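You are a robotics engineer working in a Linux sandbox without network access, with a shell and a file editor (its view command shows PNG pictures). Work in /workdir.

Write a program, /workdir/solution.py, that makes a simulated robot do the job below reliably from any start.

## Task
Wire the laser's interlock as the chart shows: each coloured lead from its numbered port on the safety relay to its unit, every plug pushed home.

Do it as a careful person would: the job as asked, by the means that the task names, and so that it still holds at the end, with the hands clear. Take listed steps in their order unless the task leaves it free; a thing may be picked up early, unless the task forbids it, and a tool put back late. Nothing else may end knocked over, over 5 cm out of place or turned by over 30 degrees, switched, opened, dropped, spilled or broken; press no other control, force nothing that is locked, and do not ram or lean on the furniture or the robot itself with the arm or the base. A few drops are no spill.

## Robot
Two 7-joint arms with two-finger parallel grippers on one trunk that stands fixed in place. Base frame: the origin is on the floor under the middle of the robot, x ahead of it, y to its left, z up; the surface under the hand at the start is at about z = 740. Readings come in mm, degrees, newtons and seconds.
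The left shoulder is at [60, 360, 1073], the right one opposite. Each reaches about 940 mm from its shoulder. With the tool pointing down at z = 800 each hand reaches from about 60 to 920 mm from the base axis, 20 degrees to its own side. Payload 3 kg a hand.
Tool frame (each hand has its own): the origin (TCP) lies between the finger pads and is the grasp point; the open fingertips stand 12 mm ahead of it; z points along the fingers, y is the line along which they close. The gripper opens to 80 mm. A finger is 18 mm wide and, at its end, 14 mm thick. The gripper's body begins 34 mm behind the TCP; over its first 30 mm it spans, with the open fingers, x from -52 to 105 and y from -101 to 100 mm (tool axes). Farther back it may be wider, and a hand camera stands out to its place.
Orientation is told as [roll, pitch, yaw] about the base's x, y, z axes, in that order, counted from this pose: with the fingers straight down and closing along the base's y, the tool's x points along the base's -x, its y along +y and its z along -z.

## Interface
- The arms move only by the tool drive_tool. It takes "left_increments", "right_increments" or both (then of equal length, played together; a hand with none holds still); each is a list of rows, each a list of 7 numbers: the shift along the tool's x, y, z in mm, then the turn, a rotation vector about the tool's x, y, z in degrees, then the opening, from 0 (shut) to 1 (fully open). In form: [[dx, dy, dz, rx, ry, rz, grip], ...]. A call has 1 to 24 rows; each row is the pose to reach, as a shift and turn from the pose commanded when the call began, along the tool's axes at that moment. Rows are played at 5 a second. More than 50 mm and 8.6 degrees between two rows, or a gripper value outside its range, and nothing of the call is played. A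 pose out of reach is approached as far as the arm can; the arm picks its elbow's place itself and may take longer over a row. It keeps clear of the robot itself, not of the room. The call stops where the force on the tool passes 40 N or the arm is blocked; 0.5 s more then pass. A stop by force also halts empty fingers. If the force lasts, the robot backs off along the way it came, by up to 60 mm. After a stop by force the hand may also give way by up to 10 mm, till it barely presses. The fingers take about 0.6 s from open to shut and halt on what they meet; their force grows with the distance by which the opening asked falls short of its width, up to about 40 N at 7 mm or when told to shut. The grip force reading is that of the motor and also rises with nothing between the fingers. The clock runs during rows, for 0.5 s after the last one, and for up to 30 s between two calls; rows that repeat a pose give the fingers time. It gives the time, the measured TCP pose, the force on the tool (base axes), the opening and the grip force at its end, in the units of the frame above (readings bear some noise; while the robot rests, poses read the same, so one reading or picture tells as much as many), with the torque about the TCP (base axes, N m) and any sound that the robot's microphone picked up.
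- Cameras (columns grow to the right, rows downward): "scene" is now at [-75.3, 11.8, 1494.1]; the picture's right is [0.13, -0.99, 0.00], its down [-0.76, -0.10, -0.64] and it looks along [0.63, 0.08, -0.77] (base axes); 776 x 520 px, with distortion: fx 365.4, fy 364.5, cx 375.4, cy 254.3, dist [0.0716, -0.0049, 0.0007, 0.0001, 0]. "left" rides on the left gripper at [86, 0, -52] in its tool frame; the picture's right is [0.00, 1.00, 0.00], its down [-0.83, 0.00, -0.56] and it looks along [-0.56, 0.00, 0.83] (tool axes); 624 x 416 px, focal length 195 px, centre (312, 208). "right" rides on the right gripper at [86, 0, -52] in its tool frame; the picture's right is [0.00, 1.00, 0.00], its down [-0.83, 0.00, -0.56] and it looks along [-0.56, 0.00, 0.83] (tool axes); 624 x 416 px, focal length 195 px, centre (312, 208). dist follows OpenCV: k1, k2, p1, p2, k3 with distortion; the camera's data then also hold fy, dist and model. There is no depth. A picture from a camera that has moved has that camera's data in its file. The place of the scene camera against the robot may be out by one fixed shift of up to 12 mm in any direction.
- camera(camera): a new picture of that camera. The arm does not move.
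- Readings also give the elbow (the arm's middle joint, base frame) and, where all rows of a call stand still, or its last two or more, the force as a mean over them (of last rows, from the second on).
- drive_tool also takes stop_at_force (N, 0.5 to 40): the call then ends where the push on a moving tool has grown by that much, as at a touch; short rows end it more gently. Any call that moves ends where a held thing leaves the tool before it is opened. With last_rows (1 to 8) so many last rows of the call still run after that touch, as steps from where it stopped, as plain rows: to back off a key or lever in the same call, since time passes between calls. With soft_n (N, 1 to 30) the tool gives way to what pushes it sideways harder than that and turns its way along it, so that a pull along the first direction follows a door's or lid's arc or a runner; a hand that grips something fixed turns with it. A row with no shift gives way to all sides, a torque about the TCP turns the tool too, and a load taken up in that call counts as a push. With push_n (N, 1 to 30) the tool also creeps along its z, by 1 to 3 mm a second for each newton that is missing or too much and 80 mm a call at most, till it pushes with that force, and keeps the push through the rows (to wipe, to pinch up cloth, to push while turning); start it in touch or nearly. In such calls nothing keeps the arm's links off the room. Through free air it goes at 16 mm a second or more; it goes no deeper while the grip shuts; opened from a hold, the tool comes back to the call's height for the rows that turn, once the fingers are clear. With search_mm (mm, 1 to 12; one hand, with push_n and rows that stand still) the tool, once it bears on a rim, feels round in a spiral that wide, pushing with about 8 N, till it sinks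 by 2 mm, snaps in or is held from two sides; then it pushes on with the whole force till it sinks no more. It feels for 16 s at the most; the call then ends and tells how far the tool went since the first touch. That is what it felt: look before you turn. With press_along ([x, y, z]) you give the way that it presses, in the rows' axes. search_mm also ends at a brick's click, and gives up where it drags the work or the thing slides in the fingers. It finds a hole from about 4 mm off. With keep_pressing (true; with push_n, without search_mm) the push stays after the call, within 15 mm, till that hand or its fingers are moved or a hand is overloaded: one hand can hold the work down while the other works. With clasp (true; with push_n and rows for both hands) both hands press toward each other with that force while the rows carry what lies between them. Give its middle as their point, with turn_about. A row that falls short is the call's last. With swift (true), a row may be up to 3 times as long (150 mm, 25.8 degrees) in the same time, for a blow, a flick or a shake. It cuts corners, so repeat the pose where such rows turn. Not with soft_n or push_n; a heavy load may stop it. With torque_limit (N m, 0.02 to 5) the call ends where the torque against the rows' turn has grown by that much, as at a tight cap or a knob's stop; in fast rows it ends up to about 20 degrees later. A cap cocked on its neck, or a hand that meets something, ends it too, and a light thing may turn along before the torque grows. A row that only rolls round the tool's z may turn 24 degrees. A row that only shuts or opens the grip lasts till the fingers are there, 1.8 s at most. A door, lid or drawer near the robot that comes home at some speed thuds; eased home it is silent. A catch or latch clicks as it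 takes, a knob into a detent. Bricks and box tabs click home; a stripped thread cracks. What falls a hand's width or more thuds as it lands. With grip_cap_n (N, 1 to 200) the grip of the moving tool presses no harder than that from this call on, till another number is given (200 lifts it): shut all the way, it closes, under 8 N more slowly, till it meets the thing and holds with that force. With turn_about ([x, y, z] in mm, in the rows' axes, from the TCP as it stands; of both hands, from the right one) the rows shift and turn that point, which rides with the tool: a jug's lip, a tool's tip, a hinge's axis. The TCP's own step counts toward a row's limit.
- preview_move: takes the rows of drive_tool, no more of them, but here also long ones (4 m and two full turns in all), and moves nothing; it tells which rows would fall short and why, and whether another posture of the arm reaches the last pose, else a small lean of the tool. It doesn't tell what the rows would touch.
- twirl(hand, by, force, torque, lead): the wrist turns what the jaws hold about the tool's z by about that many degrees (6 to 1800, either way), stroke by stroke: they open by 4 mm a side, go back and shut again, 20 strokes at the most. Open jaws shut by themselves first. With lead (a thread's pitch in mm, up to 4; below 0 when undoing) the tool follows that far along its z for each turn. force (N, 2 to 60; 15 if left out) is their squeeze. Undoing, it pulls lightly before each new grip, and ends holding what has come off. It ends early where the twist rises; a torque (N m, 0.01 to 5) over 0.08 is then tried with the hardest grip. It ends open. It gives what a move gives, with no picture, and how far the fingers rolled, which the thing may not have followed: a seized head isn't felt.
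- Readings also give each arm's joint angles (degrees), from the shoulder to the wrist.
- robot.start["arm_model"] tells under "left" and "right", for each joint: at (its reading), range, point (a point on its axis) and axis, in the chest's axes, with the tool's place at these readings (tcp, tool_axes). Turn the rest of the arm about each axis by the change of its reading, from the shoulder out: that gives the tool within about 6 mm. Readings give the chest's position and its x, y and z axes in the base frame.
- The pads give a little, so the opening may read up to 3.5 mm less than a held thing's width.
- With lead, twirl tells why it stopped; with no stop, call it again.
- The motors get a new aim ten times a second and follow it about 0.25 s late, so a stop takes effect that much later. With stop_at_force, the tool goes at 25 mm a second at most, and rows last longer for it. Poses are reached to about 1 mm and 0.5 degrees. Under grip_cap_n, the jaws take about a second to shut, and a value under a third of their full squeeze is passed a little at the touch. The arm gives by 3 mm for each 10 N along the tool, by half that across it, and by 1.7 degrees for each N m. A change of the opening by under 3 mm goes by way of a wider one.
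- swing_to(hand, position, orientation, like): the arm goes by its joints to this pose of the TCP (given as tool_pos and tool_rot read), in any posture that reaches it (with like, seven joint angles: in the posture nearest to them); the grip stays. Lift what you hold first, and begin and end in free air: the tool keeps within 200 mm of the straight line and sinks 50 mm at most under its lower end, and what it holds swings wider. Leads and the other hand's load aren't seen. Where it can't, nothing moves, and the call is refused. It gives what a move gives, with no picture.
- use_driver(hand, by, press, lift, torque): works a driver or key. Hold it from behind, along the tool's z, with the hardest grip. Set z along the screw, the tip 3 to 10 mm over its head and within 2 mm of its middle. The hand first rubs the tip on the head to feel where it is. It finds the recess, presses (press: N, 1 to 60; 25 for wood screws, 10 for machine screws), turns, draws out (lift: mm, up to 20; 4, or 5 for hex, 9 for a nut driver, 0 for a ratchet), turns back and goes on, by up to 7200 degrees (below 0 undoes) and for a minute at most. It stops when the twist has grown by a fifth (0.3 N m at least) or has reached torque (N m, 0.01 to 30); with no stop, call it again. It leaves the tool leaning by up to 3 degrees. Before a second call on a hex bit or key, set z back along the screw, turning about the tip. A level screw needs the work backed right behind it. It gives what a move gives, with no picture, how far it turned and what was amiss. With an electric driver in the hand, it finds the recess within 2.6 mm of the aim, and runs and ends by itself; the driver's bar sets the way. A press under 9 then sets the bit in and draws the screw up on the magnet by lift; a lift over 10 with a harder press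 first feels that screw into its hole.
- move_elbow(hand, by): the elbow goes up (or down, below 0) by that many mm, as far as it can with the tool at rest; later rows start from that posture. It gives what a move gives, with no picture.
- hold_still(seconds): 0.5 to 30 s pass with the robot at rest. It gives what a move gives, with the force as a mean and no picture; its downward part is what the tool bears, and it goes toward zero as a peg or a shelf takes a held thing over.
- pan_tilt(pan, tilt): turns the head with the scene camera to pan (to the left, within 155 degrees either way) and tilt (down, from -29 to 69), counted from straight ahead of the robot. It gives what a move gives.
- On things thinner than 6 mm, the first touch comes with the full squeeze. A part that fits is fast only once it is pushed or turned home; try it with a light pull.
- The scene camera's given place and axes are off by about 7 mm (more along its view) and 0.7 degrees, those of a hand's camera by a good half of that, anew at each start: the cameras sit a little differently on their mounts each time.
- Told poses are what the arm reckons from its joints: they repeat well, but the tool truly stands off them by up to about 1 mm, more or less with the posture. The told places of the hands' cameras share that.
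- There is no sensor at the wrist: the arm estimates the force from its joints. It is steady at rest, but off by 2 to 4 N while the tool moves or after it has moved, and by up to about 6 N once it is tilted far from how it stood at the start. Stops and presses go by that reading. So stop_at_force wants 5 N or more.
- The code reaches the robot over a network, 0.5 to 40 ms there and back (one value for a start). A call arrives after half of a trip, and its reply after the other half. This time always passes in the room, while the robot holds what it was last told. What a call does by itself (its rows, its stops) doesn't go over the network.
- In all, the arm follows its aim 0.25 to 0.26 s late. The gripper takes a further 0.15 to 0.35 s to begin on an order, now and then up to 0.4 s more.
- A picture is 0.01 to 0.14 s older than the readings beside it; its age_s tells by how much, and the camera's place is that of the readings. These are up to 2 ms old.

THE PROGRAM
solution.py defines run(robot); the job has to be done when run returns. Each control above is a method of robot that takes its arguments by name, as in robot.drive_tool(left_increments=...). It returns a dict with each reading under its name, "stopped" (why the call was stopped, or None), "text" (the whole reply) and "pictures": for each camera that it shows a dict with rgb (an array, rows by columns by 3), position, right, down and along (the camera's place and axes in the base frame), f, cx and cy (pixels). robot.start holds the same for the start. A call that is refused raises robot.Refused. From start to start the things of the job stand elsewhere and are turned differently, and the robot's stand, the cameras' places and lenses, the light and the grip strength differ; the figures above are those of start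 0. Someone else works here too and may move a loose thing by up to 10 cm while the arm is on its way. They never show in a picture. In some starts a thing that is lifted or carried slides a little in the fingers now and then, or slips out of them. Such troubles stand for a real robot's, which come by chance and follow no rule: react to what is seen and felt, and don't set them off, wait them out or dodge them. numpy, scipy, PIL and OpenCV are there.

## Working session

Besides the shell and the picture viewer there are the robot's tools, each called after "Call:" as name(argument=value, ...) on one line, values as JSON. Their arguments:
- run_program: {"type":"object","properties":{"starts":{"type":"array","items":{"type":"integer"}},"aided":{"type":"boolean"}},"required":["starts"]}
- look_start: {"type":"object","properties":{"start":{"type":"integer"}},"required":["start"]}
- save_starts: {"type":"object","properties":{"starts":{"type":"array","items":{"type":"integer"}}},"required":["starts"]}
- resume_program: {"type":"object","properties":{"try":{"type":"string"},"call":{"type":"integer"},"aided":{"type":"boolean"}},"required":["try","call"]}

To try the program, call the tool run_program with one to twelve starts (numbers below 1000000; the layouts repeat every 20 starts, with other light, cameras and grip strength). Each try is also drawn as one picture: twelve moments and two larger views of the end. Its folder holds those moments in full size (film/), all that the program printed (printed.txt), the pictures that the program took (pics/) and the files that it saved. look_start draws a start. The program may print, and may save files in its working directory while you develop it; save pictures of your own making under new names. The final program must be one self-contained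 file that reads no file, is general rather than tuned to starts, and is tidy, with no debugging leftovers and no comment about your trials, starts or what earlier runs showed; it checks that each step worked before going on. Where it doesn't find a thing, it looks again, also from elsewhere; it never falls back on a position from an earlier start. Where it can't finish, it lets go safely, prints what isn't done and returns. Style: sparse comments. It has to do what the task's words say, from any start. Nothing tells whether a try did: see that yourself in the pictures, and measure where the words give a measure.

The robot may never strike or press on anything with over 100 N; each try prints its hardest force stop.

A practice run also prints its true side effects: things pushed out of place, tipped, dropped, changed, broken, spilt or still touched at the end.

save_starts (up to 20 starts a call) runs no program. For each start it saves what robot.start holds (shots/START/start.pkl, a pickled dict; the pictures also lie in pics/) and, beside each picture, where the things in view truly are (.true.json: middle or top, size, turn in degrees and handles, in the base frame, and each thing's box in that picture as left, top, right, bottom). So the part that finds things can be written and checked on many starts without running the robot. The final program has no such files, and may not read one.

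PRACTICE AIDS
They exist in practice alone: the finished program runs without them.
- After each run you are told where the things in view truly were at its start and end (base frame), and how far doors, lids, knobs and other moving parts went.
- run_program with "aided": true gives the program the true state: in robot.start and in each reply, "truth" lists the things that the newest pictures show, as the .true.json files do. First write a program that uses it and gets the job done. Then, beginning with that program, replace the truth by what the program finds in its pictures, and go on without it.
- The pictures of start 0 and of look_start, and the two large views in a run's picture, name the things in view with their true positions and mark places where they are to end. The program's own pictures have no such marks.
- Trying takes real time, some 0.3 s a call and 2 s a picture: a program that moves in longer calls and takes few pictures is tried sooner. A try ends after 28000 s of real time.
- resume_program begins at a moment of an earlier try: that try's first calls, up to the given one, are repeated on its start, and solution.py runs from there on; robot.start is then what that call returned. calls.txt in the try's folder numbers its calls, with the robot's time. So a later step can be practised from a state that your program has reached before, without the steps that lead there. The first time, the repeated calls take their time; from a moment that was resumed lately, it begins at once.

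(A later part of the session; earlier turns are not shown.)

View /workdir/runs/028_start113/film.png

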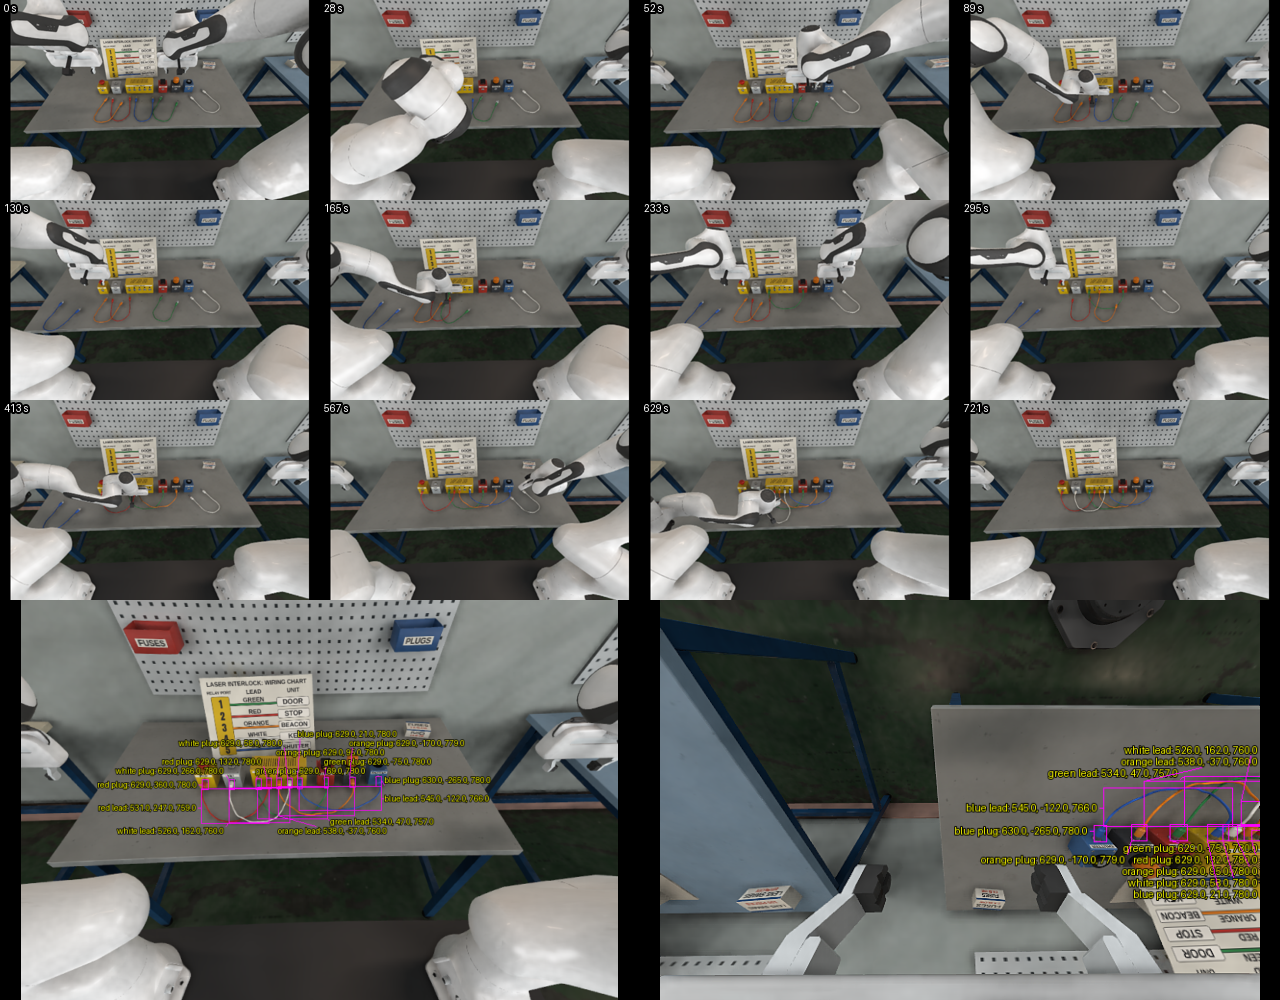

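Call:
run_program(starts=[117,118,119,120,121,122,123,124,125,126])

```text
start 117: the program ran to its end; ended at 697 s after 438 calls; force stops 0; side effects: none; picture: runs/029_start117/film.png
truly, at the start (base frame, mm): green lead middle [431.0, 82.0, 743.0]; green plug middle [541.0, 149.0, 747.0], turned -85.0 degrees; green plug middle [547.0, 29.0, 747.0], turned -87.0 degrees; red lead middle [467.0, 304.0, 743.0]; red plug middle [580.0, 365.0, 747.0], turned -90.0 degrees; red plug middle [581.0, 245.0, 747.0], turned -90.0 degrees; orange lead middle [417.0, 465.0, 743.0]; orange plug middle [505.0, 559.0, 747.0], turned -71.0 degrees; orange plug middle [544.0, 445.0, 747.0], turned -71.0 degrees; white lead middle [449.0, -151.0, 743.0]; white plug middle [519.0, -44.0, 747.0], turned -61.0 degrees; white plug middle [577.0, -149.0, 747.0], turned -61.0 degrees; blue lead middle [447.0, 129.0, 744.0]; blue plug middle [557.0, 188.0, 747.0], turned -88.0 degrees; blue plug middle [564.0, 77.0, 747.0], turned -89.0 degrees
truly, at the end (base frame, mm): green lead middle [534.0, 148.0, 758.0]; green plug middle [629.0, 269.0, 780.0], turned -90.0 degrees; green plug middle [629.0, 25.0, 780.0], turned -90.0 degrees; red lead middle [531.0, 345.0, 758.0]; red plug middle [629.0, 460.0, 779.0], turned -89.0 degrees; red plug middle [629.0, 232.0, 780.0], turned -90.0 degrees; orange lead middle [538.0, 63.0, 761.0]; orange plug middle [629.0, 195.0, 780.0], turned -90.0 degrees; orange plug middle [629.0, -70.0, 780.0], turned -90.0 degrees; white lead middle [526.0, 264.0, 760.0]; white plug middle [629.0, 365.0, 780.0], turned -90.0 degrees; white plug middle [629.0, 158.0, 779.0], turned -90.0 degrees; blue lead middle [545.0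, -22.0, 766.0]; blue plug middle [629.0, 121.0, 780.0], turned -90.0 degrees; blue plug middle [629.0, -165.0, 780.0], turned -91.0 degrees
All leads are wired as the chart shows.

start 118: the program ran to its end; ended at 858 s after 529 calls; force stops 0; side effects: none; picture: runs/029_start118/film.png
truly, at the start (base frame, mm): green lead middle [515.0, -62.0, 743.0]; green plug middle [643.0, -57.0, 747.0], turned -116.0 degrees; green plug middle [590.0, -165.0, 747.0], turned -116.0 degrees; red lead middle [469.0, 154.0, 745.0]; red plug middle [593.0, 183.0, 747.0], turned -104.0 degrees; red plug middle [564.0, 67.0, 747.0], turned -106.0 degrees; orange lead middle [530.0, 292.0, 743.0]; orange plug middle [646.0, 347.0, 747.0], turned -93.0 degrees; orange plug middle [640.0, 227.0, 747.0], turned -93.0 degrees; white lead middle [542.0, -358.0, 743.0]; white plug middle [633.0, -268.0, 747.0], turned -73.0 degrees; white plug middle [668.0, -383.0, 747.0], turned -73.0 degrees; blue lead middle [521.0, 82.0, 743.0]; blue plug middle [643.0, 121.0, 747.0], turned -100.0 degrees; blue plug middle [622.0, 3.0, 747.0], turned -100.0 degrees
truly, at the end (base frame, mm): green lead middle [584.0, 48.0, 758.0]; green plug middle [679.0, 169.0, 780.0], turned -90.0 degrees; green plug middle [679.0, -75.0, 780.0], turned -90.0 degrees; red lead middle [581.0, 245.0, 757.0]; red plug middle [679.0, 360.0, 779.0], turned -90.0 degrees; red plug middle [679.0, 132.0, 780.0], turned -90.0 degrees; orange lead middle [589.0, -37.0, 760.0]; orange plug middle [679.0, 95.0, 780.0], turned -90.0 degrees; orange plug middle [679.0, -170.0, 780.0], turned -90.0 degrees; white lead middle [577.0, 161.0, 759.0]; white plug middle [679.0, 265.0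, 780.0], turned -90.0 degrees; white plug middle [679.0, 58.0, 779.0], turned -90.0 degrees; blue lead middle [597.0, -122.0, 760.0]; blue plug middle [679.0, 21.0, 780.0], turned -90.0 degrees; blue plug middle [679.0, -264.0, 780.0], turned -91.0 degrees
All leads are wired as the chart shows.

start 119: the program ran to its end; ended at 730 s after 439 calls; force stops 0; side effects: none; picture: runs/029_start119/film.png
truly, at the start (base frame, mm): green lead middle [447.0, -49.0, 743.0]; green plug middle [562.0, 8.0, 747.0], turned -92.0 degrees; green plug middle [558.0, -112.0, 747.0], turned -92.0 degrees; red lead middle [431.0, 94.0, 745.0]; red plug middle [496.0, 205.0, 747.0], turned -55.0 degrees; red plug middle [556.0, 109.0, 747.0], turned -57.0 degrees; orange lead middle [368.0, 474.0, 742.0]; orange plug middle [496.0, 465.0, 747.0], turned -122.0 degrees; orange plug middle [433.0, 364.0, 747.0], turned -122.0 degrees; white lead middle [418.0, -205.0, 743.0]; white plug middle [546.0, -204.0, 747.0], turned -118.0 degrees; white plug middle [491.0, -310.0, 747.0], turned -118.0 degrees; blue lead middle [446.0, 135.0, 744.0]; blue plug middle [567.0, 173.0, 747.0], turned -100.0 degrees; blue plug middle [547.0, 55.0, 748.0], turned -103.0 degrees
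truly, at the end (base frame, mm): green lead middle [535.0, 97.0, 758.0]; green plug middle [629.0, 219.0, 780.0], turned -90.0 degrees; green plug middle [629.0, -25.0, 780.0], turned -90.0 degrees; red lead middle [531.0, 295.0, 758.0]; red plug middle [629.0, 410.0, 780.0], turned -90.0 degrees; red plug middle [629.0, 182.0, 780.0], turned -90.0 degrees; orange lead middle [538.0, 13.0, 761.0]; orange plug middle [629.0, 145.0, 779.0], turned -90.0 degrees; orange plug middle [629.0, -120.0, 780.0], turned -90.0 degrees; white lead middle [527.0, 210.0, 758.0]; white plug middle [629.0, 315.0, 779.0], turned -90.0 degrees; white plug middle [629.0, 108.0, 780.0], turned -90.0 degrees; blue lead middle [547.0, -73.0, 758.0]; blue plug middle [629.0, 70.0, 779.0], turned -89.0 degrees; blue plug middle [629.0, -215.0, 780.0], turned -90.0 degrees
All leads are wired as the chart shows.

start 120: the program ran to its end; ended at 697 s after 435 calls; force stops 0; side effects: none; picture: runs/029_start120/film.png
truly, at the start (base frame, mm): green lead middle [382.0, -32.0, 743.0]; green plug middle [502.0, 11.0, 747.0], turned -98.0 degrees; green plug middle [485.0, -107.0, 747.0], turned -98.0 degrees; red lead middle [435.0, 242.0, 743.0]; red plug middle [527.0, 331.0, 747.0], turned -74.0 degrees; red plug middle [561.0, 216.0, 747.0], turned -74.0 degrees; orange lead middle [372.0, 377.0, 742.0]; orange plug middle [499.0, 397.0, 747.0], turned -109.0 degrees; orange plug middle [460.0, 284.0, 747.0], turned -109.0 degrees; white lead middle [476.0, -218.0, 743.0]; white plug middle [593.0, -165.0, 747.0], turned -93.0 degrees; white plug middle [586.0, -285.0, 747.0], turned -93.0 degrees; blue lead middle [471.0, 79.0, 743.0]; blue plug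 middle [580.0, 142.0, 747.0], turned -86.0 degrees; blue plug middle [589.0, 23.0, 747.0], turned -86.0 degrees; wiring chart middle [874.0, 128.0, 873.0], turned -93.0 degrees
truly, at the end (base frame, mm): green lead middle [534.0, 97.0, 757.0]; green plug middle [629.0, 219.0, 780.0], turned -90.0 degrees; green plug middle [629.0, -25.0, 780.0], turned -90.0 degrees; red lead middle [531.0, 295.0, 759.0]; red plug middle [629.0, 410.0, 780.0], turned -90.0 degrees; red plug middle [629.0, 182.0, 780.0], turned -90.0 degrees; orange lead middle [538.0, 13.0, 760.0]; orange plug middle [629.0, 145.0, 779.0], turned -90.0 degrees; orange plug middle [629.0, -120.0, 779.0], turned -90.0 degrees; white lead middle [527.0, 208.0, 759.0]; white plug middle [629.0, 315.0, 780.0], turned -89.0 degrees; white plug middle [629.0, 108.0, 779.0], turned -90.0 degrees; blue lead middle [546.0, -70.0, 761.0]; blue plug middle [629.0, 71.0, 780.0], turned -89.0 degrees; blue plug middle [629.0, -214.0, 780.0], turned -92.0 degrees
All leads are wired as the chart shows.

start 121: the program ran to its end; ended at 726 s after 437 calls; force stops 0; side effects: none; picture: runs/029_start121/film.png
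truly, at the start (base frame, mm): green lead middle [512.0, -9.0, 744.0]; green plug middle [635.0, -20.0, 748.0], turned -122.0 degrees; green plug middle [581.0, -119.0, 747.0], turned -123.0 degrees; red lead middle [529.0, 112.0, 746.0]; red plug middle [573.0, 224.0, 747.0], turned -56.0 degrees; red plug middle [676.0, 114.0, 747.0], turned -70.0 degrees; orange lead middle [520.0, 393.0, 743.0]; orange plug middle [603.0, 491.0, 747.0], turned -68.0 degrees; orange plug middle [648.0, 380.0, 747.0], turned -68.0 degrees; white lead middle [627.0, -273.0, 743.0]; white plug middle [711.0, -177.0, 747.0], turned -69.0 degrees; white plug middle [754.0, -289.0, 747.0], turned -69.0 degrees; blue lead middle [532.0, 106.0, 744.0]; blue plug middle [657.0, 162.0, 747.0], turned -89.0 degrees; blue plug middle [633.0, 46.0, 747.0], turned -89.0 degrees
truly, at the end (base frame, mm): green lead middle [633.0, 97.0, 760.0]; green plug middle [729.0, 219.0, 780.0], turned -90.0 degrees; green plug middle [729.0, -25.0, 780.0], turned -90.0 degrees; red lead middle [631.0, 295.0, 758.0]; red plug middle [729.0, 410.0, 780.0], turned -90.0 degrees; red plug middle [729.0, 182.0, 780.0], turned -90.0 degrees; orange lead middle [638.0, 14.0, 762.0]; orange plug middle [729.0, 145.0, 780.0], turned -90.0 degrees; orange plug middle [729.0, -120.0, 779.0], turned -89.0 degrees; white lead middle [627.0, 211.0, 758.0]; white plug middle [729.0, 315.0, 780.0], turned -90.0 degrees; white plug middle [729.0, 108.0, 780.0], turned -90.0 degrees; blue lead middle [647.0, -73.0, 759.0]; blue plug middle [729.0, 71.0, 780.0], turned -90.0 degrees; blue plug middle [729.0, -215.0, 780.0], turned -90.0 degrees
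All leads are wired as the chart shows.

start 122: the program ran to its end; ended at 676 s after 427 calls; force stops 0; side effects: none; picture: runs/029_start122/film.png
truly, at the start (base frame, mm): green lead middle [334.0, 28.0, 744.0]; green plug middle [454.0, 73.0, 747.0], turned -97.0 degrees; green plug middle [439.0, -45.0, 747.0], turned -97.0 degrees; red lead middle [409.0, 237.0, 743.0]; red plug middle [510.0, 316.0, 747.0], turned -80.0 degrees; red plug middle [531.0, 198.0, 747.0], turned -80.0 degrees; orange lead middle [430.0, 504.0, 743.0]; orange plug middle [558.0, 504.0, 747.0], turned -118.0 degrees; orange plug middle [502.0, 398.0, 747.0], turned -118.0 degrees; white lead middle [332.0, -272.0, 743.0]; white plug middle [427.0, -186.0, 747.0], turned -76.0 degrees; white plug middle [457.0, -302.0, 747.0], turned -76.0 degrees; blue lead middle [403.0, 89.0, 743.0]; blue plug middle [514.0, 154.0, 747.0], turned -88.0 degrees; blue plug middle [519.0, 34.0, 747.0], turned -88.0 degrees
truly, at the end (base frame, mm): green lead middle [484.0, 98.0, 759.0]; green plug middle [579.0, 219.0, 780.0], turned -90.0 degrees; green plug middle [579.0, -25.0, 779.0], turned -90.0 degrees; red lead middle [481.0, 295.0, 759.0]; red plug middle [579.0, 410.0, 780.0], turned -90.0 degrees; red plug middle [579.0, 182.0, 780.0], turned -90.0 degrees; orange lead middle [488.0, 13.0, 761.0]; orange plug middle [579.0, 145.0, 779.0], turned -90.0 degrees; orange plug middle [579.0, -120.0, 780.0], turned -90.0 degrees; white lead middle [477.0, 210.0, 759.0]; white plug middle [579.0, 315.0, 780.0], turned -90.0 degrees; white plug middle [579.0, 108.0, 779.0], turned -91.0 degrees; blue lead middle [498.0, -72.0, 759.0]; blue plug middle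 [579.0, 71.0, 780.0], turned -90.0 degrees; blue plug middle [579.0, -215.0, 780.0], turned -90.0 degrees
All leads are wired as the chart shows.

start 123: the program ran to its end; ended at 721 s after 438 calls; force stops 0; side effects: none; picture: runs/029_start123/film.png
truly, at the start (base frame, mm): green lead middle [524.0, -115.0, 743.0]; green plug middle [637.0, -55.0, 747.0], turned -90.0 degrees; green plug middle [637.0, -175.0, 747.0], turned -90.0 degrees; red lead middle [489.0, 181.0, 743.0]; red plug middle [587.0, 264.0, 747.0], turned -78.0 degrees; red plug middle [613.0, 147.0, 747.0], turned -78.0 degrees; orange lead middle [430.0, 325.0, 743.0]; orange plug middle [558.0, 331.0, 747.0], turned -115.0 degrees; orange plug middle [507.0, 222.0, 747.0], turned -115.0 degrees; white lead middle [546.0, -349.0, 743.0]; white plug middle [630.0, -252.0, 747.0], turned -69.0 degrees; white plug middle [673.0, -364.0, 747.0], turned -69.0 degrees; blue lead middle [534.0, 29.0, 743.0]; blue plug middle [640.0, 102.0, 747.0], turned -83.0 degrees; blue plug middle [654.0, -17.0, 747.0], turned -83.0 degrees
truly, at the end (base frame, mm): green lead middle [585.0, 47.0, 757.0]; green plug middle [679.0, 169.0, 780.0], turned -90.0 degrees; green plug middle [679.0, -75.0, 780.0], turned -90.0 degrees; red lead middle [581.0, 246.0, 759.0]; red plug middle [679.0, 360.0, 780.0], turned -90.0 degrees; red plug middle [679.0, 132.0, 780.0], turned -90.0 degrees; orange lead middle [588.0, -38.0, 760.0]; orange plug middle [679.0, 95.0, 780.0], turned -90.0 degrees; orange plug middle [679.0, -170.0, 780.0], turned -90.0 degrees; white lead middle [576.0, 160.0, 760.0]; white plug middle [679.0, 265.0, 779.0], turned -91.0 degrees; white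 plug middle [679.0, 58.0, 780.0], turned -90.0 degrees; blue lead middle [595.0, -122.0, 765.0]; blue plug middle [679.0, 21.0, 780.0], turned -89.0 degrees; blue plug middle [680.0, -265.0, 780.0], turned -90.0 degrees
All leads are wired as the chart shows.

start 124: the program ran to its end; ended at 670 s after 431 calls; force stops 0; side effects: none; picture: runs/029_start124/film.png
truly, at the start (base frame, mm): green lead middle [524.0, -184.0, 744.0]; green plug middle [590.0, -73.0, 748.0], turned -58.0 degrees; green plug middle [652.0, -177.0, 747.0], turned -59.0 degrees; red lead middle [566.0, 148.0, 743.0]; red plug middle [690.0, 182.0, 747.0], turned -102.0 degrees; red plug middle [664.0, 65.0, 747.0], turned -102.0 degrees; orange lead middle [510.0, 287.0, 743.0]; orange plug middle [625.0, 344.0, 747.0], turned -92.0 degrees; orange plug middle [621.0, 224.0, 747.0], turned -92.0 degrees; white lead middle [536.0, -360.0, 743.0]; white plug middle [655.0, -312.0, 747.0], turned -96.0 degrees; white plug middle [643.0, -431.0, 747.0], turned -96.0 degrees; blue lead middle [572.0, -61.0, 743.0]; blue plug middle [676.0, 13.0, 747.0], turned -83.0 degrees; blue plug middle [692.0, -106.0, 747.0], turned -83.0 degrees
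truly, at the end (base frame, mm): green lead middle [634.0, -53.0, 758.0]; green plug middle [729.0, 69.0, 780.0], turned -90.0 degrees; green plug middle [729.0, -175.0, 779.0], turned -91.0 degrees; red lead middle [631.0, 146.0, 759.0]; red plug middle [729.0, 260.0, 780.0], turned -90.0 degrees; red plug middle [729.0, 32.0, 780.0], turned -90.0 degrees; orange lead middle [638.0, -137.0, 761.0]; orange plug middle [729.0, -5.0, 780.0], turned -90.0 degrees; orange plug middle [729.0, -270.0, 780.0], turned -90.0 degrees; white lead middle [627.0, 60.0, 759.0]; white plug middle [729.0, 165.0, 780.0], turned -90.0 degrees; white plug middle [729.0, -42.0, 779.0], turned -91.0 degrees; blue lead middle [647.0, -222.0, 759.0]; blue plug middle [729.0, -79.0, 780.0], turned -90.0 degrees; blue plug middle [729.0, -365.0, 780.0], turned -90.0 degrees
All leads are wired as the chart shows.

start 125: the program ran to its end; ended at 770 s after 469 calls; force stops 0; side effects: none; picture: runs/029_start125/film.png
truly, at the start (base frame, mm): green lead middle [416.0, -128.0, 742.0]; green plug middle [535.0, -72.0, 747.0], turned -91.0 degrees; green plug middle [522.0, -197.0, 747.0], turned -95.0 degrees; red lead middle [443.0, 53.0, 745.0]; red plug middle [573.0, 81.0, 747.0], turned -104.0 degrees; red plug middle [528.0, -47.0, 748.0], turned -113.0 degrees; orange lead middle [489.0, 239.0, 743.0]; orange plug middle [618.0, 239.0, 747.0], turned -118.0 degrees; orange plug middle [562.0, 133.0, 747.0], turned -118.0 degrees; white lead middle [439.0, -428.0, 743.0]; white plug middle [529.0, -338.0, 747.0], turned -73.0 degrees; white plug middle [564.0, -452.0, 747.0], turned -73.0 degrees; blue lead middle [499.0, -48.0, 744.0]; blue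 plug middle [609.0, 18.0, 747.0], turned -87.0 degrees; blue plug middle [615.0, -102.0, 747.0], turned -87.0 degrees
truly, at the end (base frame, mm): green lead middle [584.0, -53.0, 758.0]; green plug middle [679.0, 69.0, 780.0], turned -90.0 degrees; green plug middle [680.0, -175.0, 780.0], turned -90.0 degrees; red lead middle [581.0, 145.0, 759.0]; red plug middle [679.0, 260.0, 780.0], turned -90.0 degrees; red plug middle [679.0, 32.0, 780.0], turned -90.0 degrees; orange lead middle [588.0, -136.0, 764.0]; orange plug middle [679.0, -5.0, 780.0], turned -90.0 degrees; orange plug middle [680.0, -270.0, 780.0], turned -90.0 degrees; white lead middle [577.0, 62.0, 759.0]; white plug middle [679.0, 165.0, 780.0], turned -90.0 degrees; white plug middle [680.0, -42.0, 780.0], turned -90.0 degrees; blue lead middle [596.0, -221.0, 763.0]; blue plug middle [680.0, -79.0, 780.0], turned -90.0 degrees; blue plug middle [680.0, -365.0, 780.0], turned -90.0 degrees
All leads are wired as the chart shows.

start 126: the program ran to its end; ended at 723 s after 441 calls; force stops 0; side effects: none; picture: runs/029_start126/film.png
truly, at the start (base frame, mm): green lead middle [421.0, -53.0, 742.0]; green plug middle [541.0, -9.0, 747.0], turned -98.0 degrees; green plug middle [525.0, -128.0, 747.0], turned -98.0 degrees; red lead middle [523.0, 169.0, 743.0]; red plug middle [636.0, 229.0, 747.0], turned -90.0 degrees; red plug middle [636.0, 109.0, 747.0], turned -90.0 degrees; orange lead middle [477.0, 269.0, 745.0]; orange plug middle [603.0, 298.0, 747.0], turned -104.0 degrees; orange plug middle [571.0, 181.0, 747.0], turned -106.0 degrees; white lead middle [454.0, -372.0, 743.0]; white plug middle [549.0, -287.0, 747.0], turned -76.0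 degrees; white plug middle [578.0, -403.0, 747.0], turned -76.0 degrees; blue lead middle [507.0, -8.0, 744.0]; blue plug middle [617.0, 58.0, 747.0], turned -87.0 degrees; blue plug middle [623.0, -62.0, 747.0], turned -87.0 degrees
truly, at the end (base frame, mm): green lead middle [584.0, -4.0, 758.0]; green plug middle [679.0, 119.0, 780.0], turned -90.0 degrees; green plug middle [679.0, -125.0, 780.0], turned -90.0 degrees; red lead middle [581.0, 196.0, 759.0]; red plug middle [679.0, 310.0, 780.0], turned -90.0 degrees; red plug middle [679.0, 82.0, 780.0], turned -90.0 degrees; orange lead middle [589.0, -87.0, 760.0]; orange plug middle [679.0, 45.0, 780.0], turned -89.0 degrees; orange plug middle [680.0, -220.0, 780.0], turned -90.0 degrees; white lead middle [576.0, 111.0, 761.0]; white plug middle [679.0, 215.0, 780.0], turned -90.0 degrees; white plug middle [679.0, 8.0, 780.0], turned -90.0 degrees; blue lead middle [595.0, -172.0, 764.0]; blue plug middle [679.0, -29.0, 780.0], turned -90.0 degrees; blue plug middle [680.0, -315.0, 780.0], turned -90.0 degrees
All leads are wired as the chart shows.
```

View /workdir/runs/029_start118/film.png

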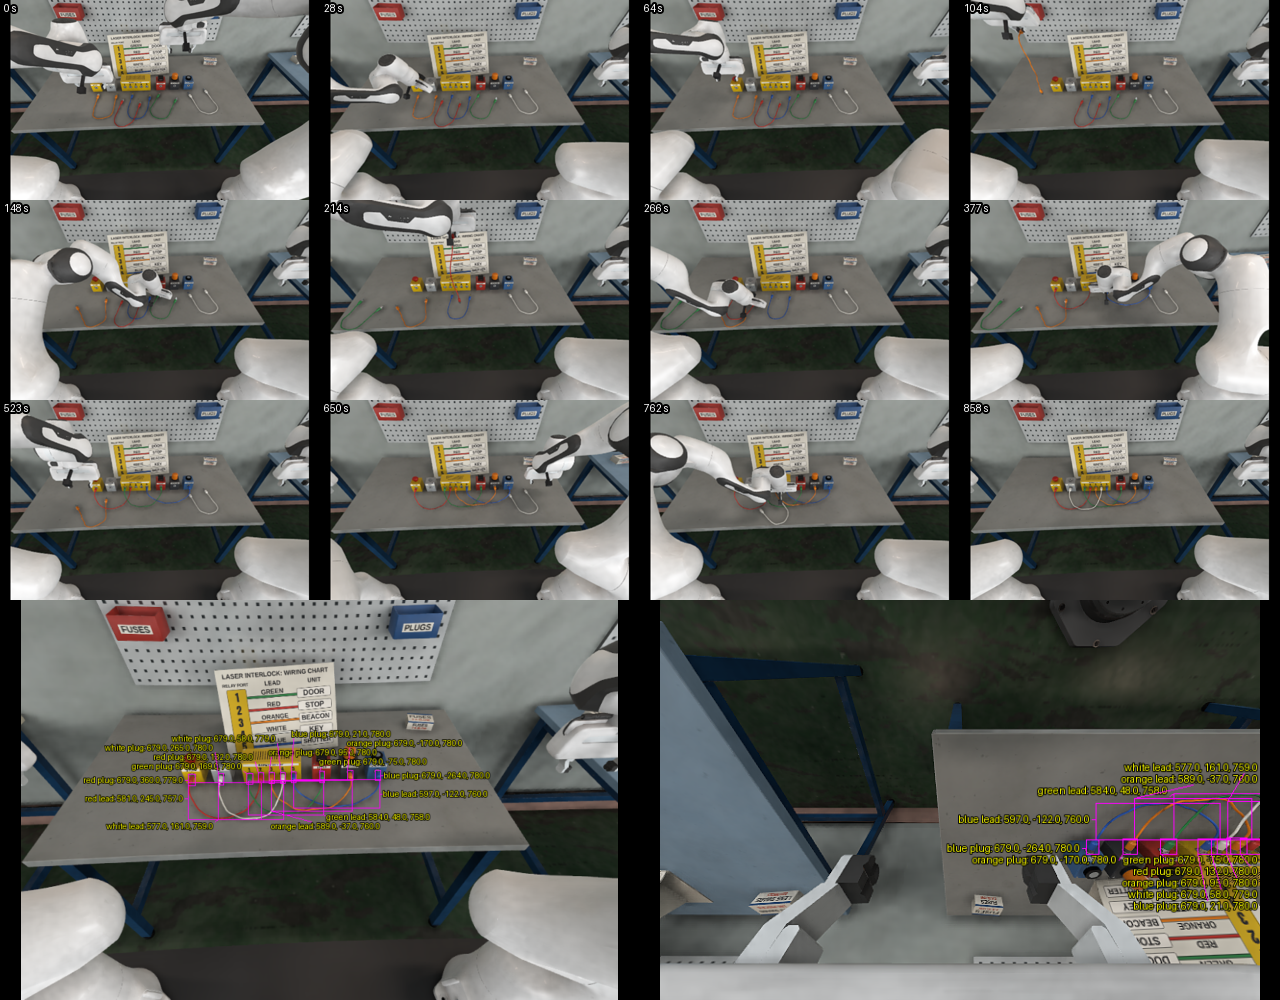

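```bash
cd /workdir; md5sum solution.py runs/02[89]_*/solution.py | cut -c1-32 | sort | uniq -c; grep -v "All leads" runs/02[89]_*/printed.txt; grep -c "" solution.py; grep -n "^import\|^from" solution.py | tr '\n' ';'
```

```text
     21 e17e1fbd2a35d32721095d3634940014
runs/028_start110/printed.txt:no room for the fingers at the orange plug
runs/028_start111/printed.txt:no room for the fingers at the green plug
runs/028_start111/printed.txt:no room for the fingers at the orange plug
runs/028_start113/printed.txt:the left hand did not get through: it fell short
1508
2:import contextlib;3:import functools;4:import itertools;5:from collections import Counter, namedtuple;7:import cv2;8:import numpy as np;9:from scipy import ndimage;10:from scipy.optimize import least_squares;11:from scipy.spatial import KDTree;12:from scipy.spatial.transform import Rotation;
```

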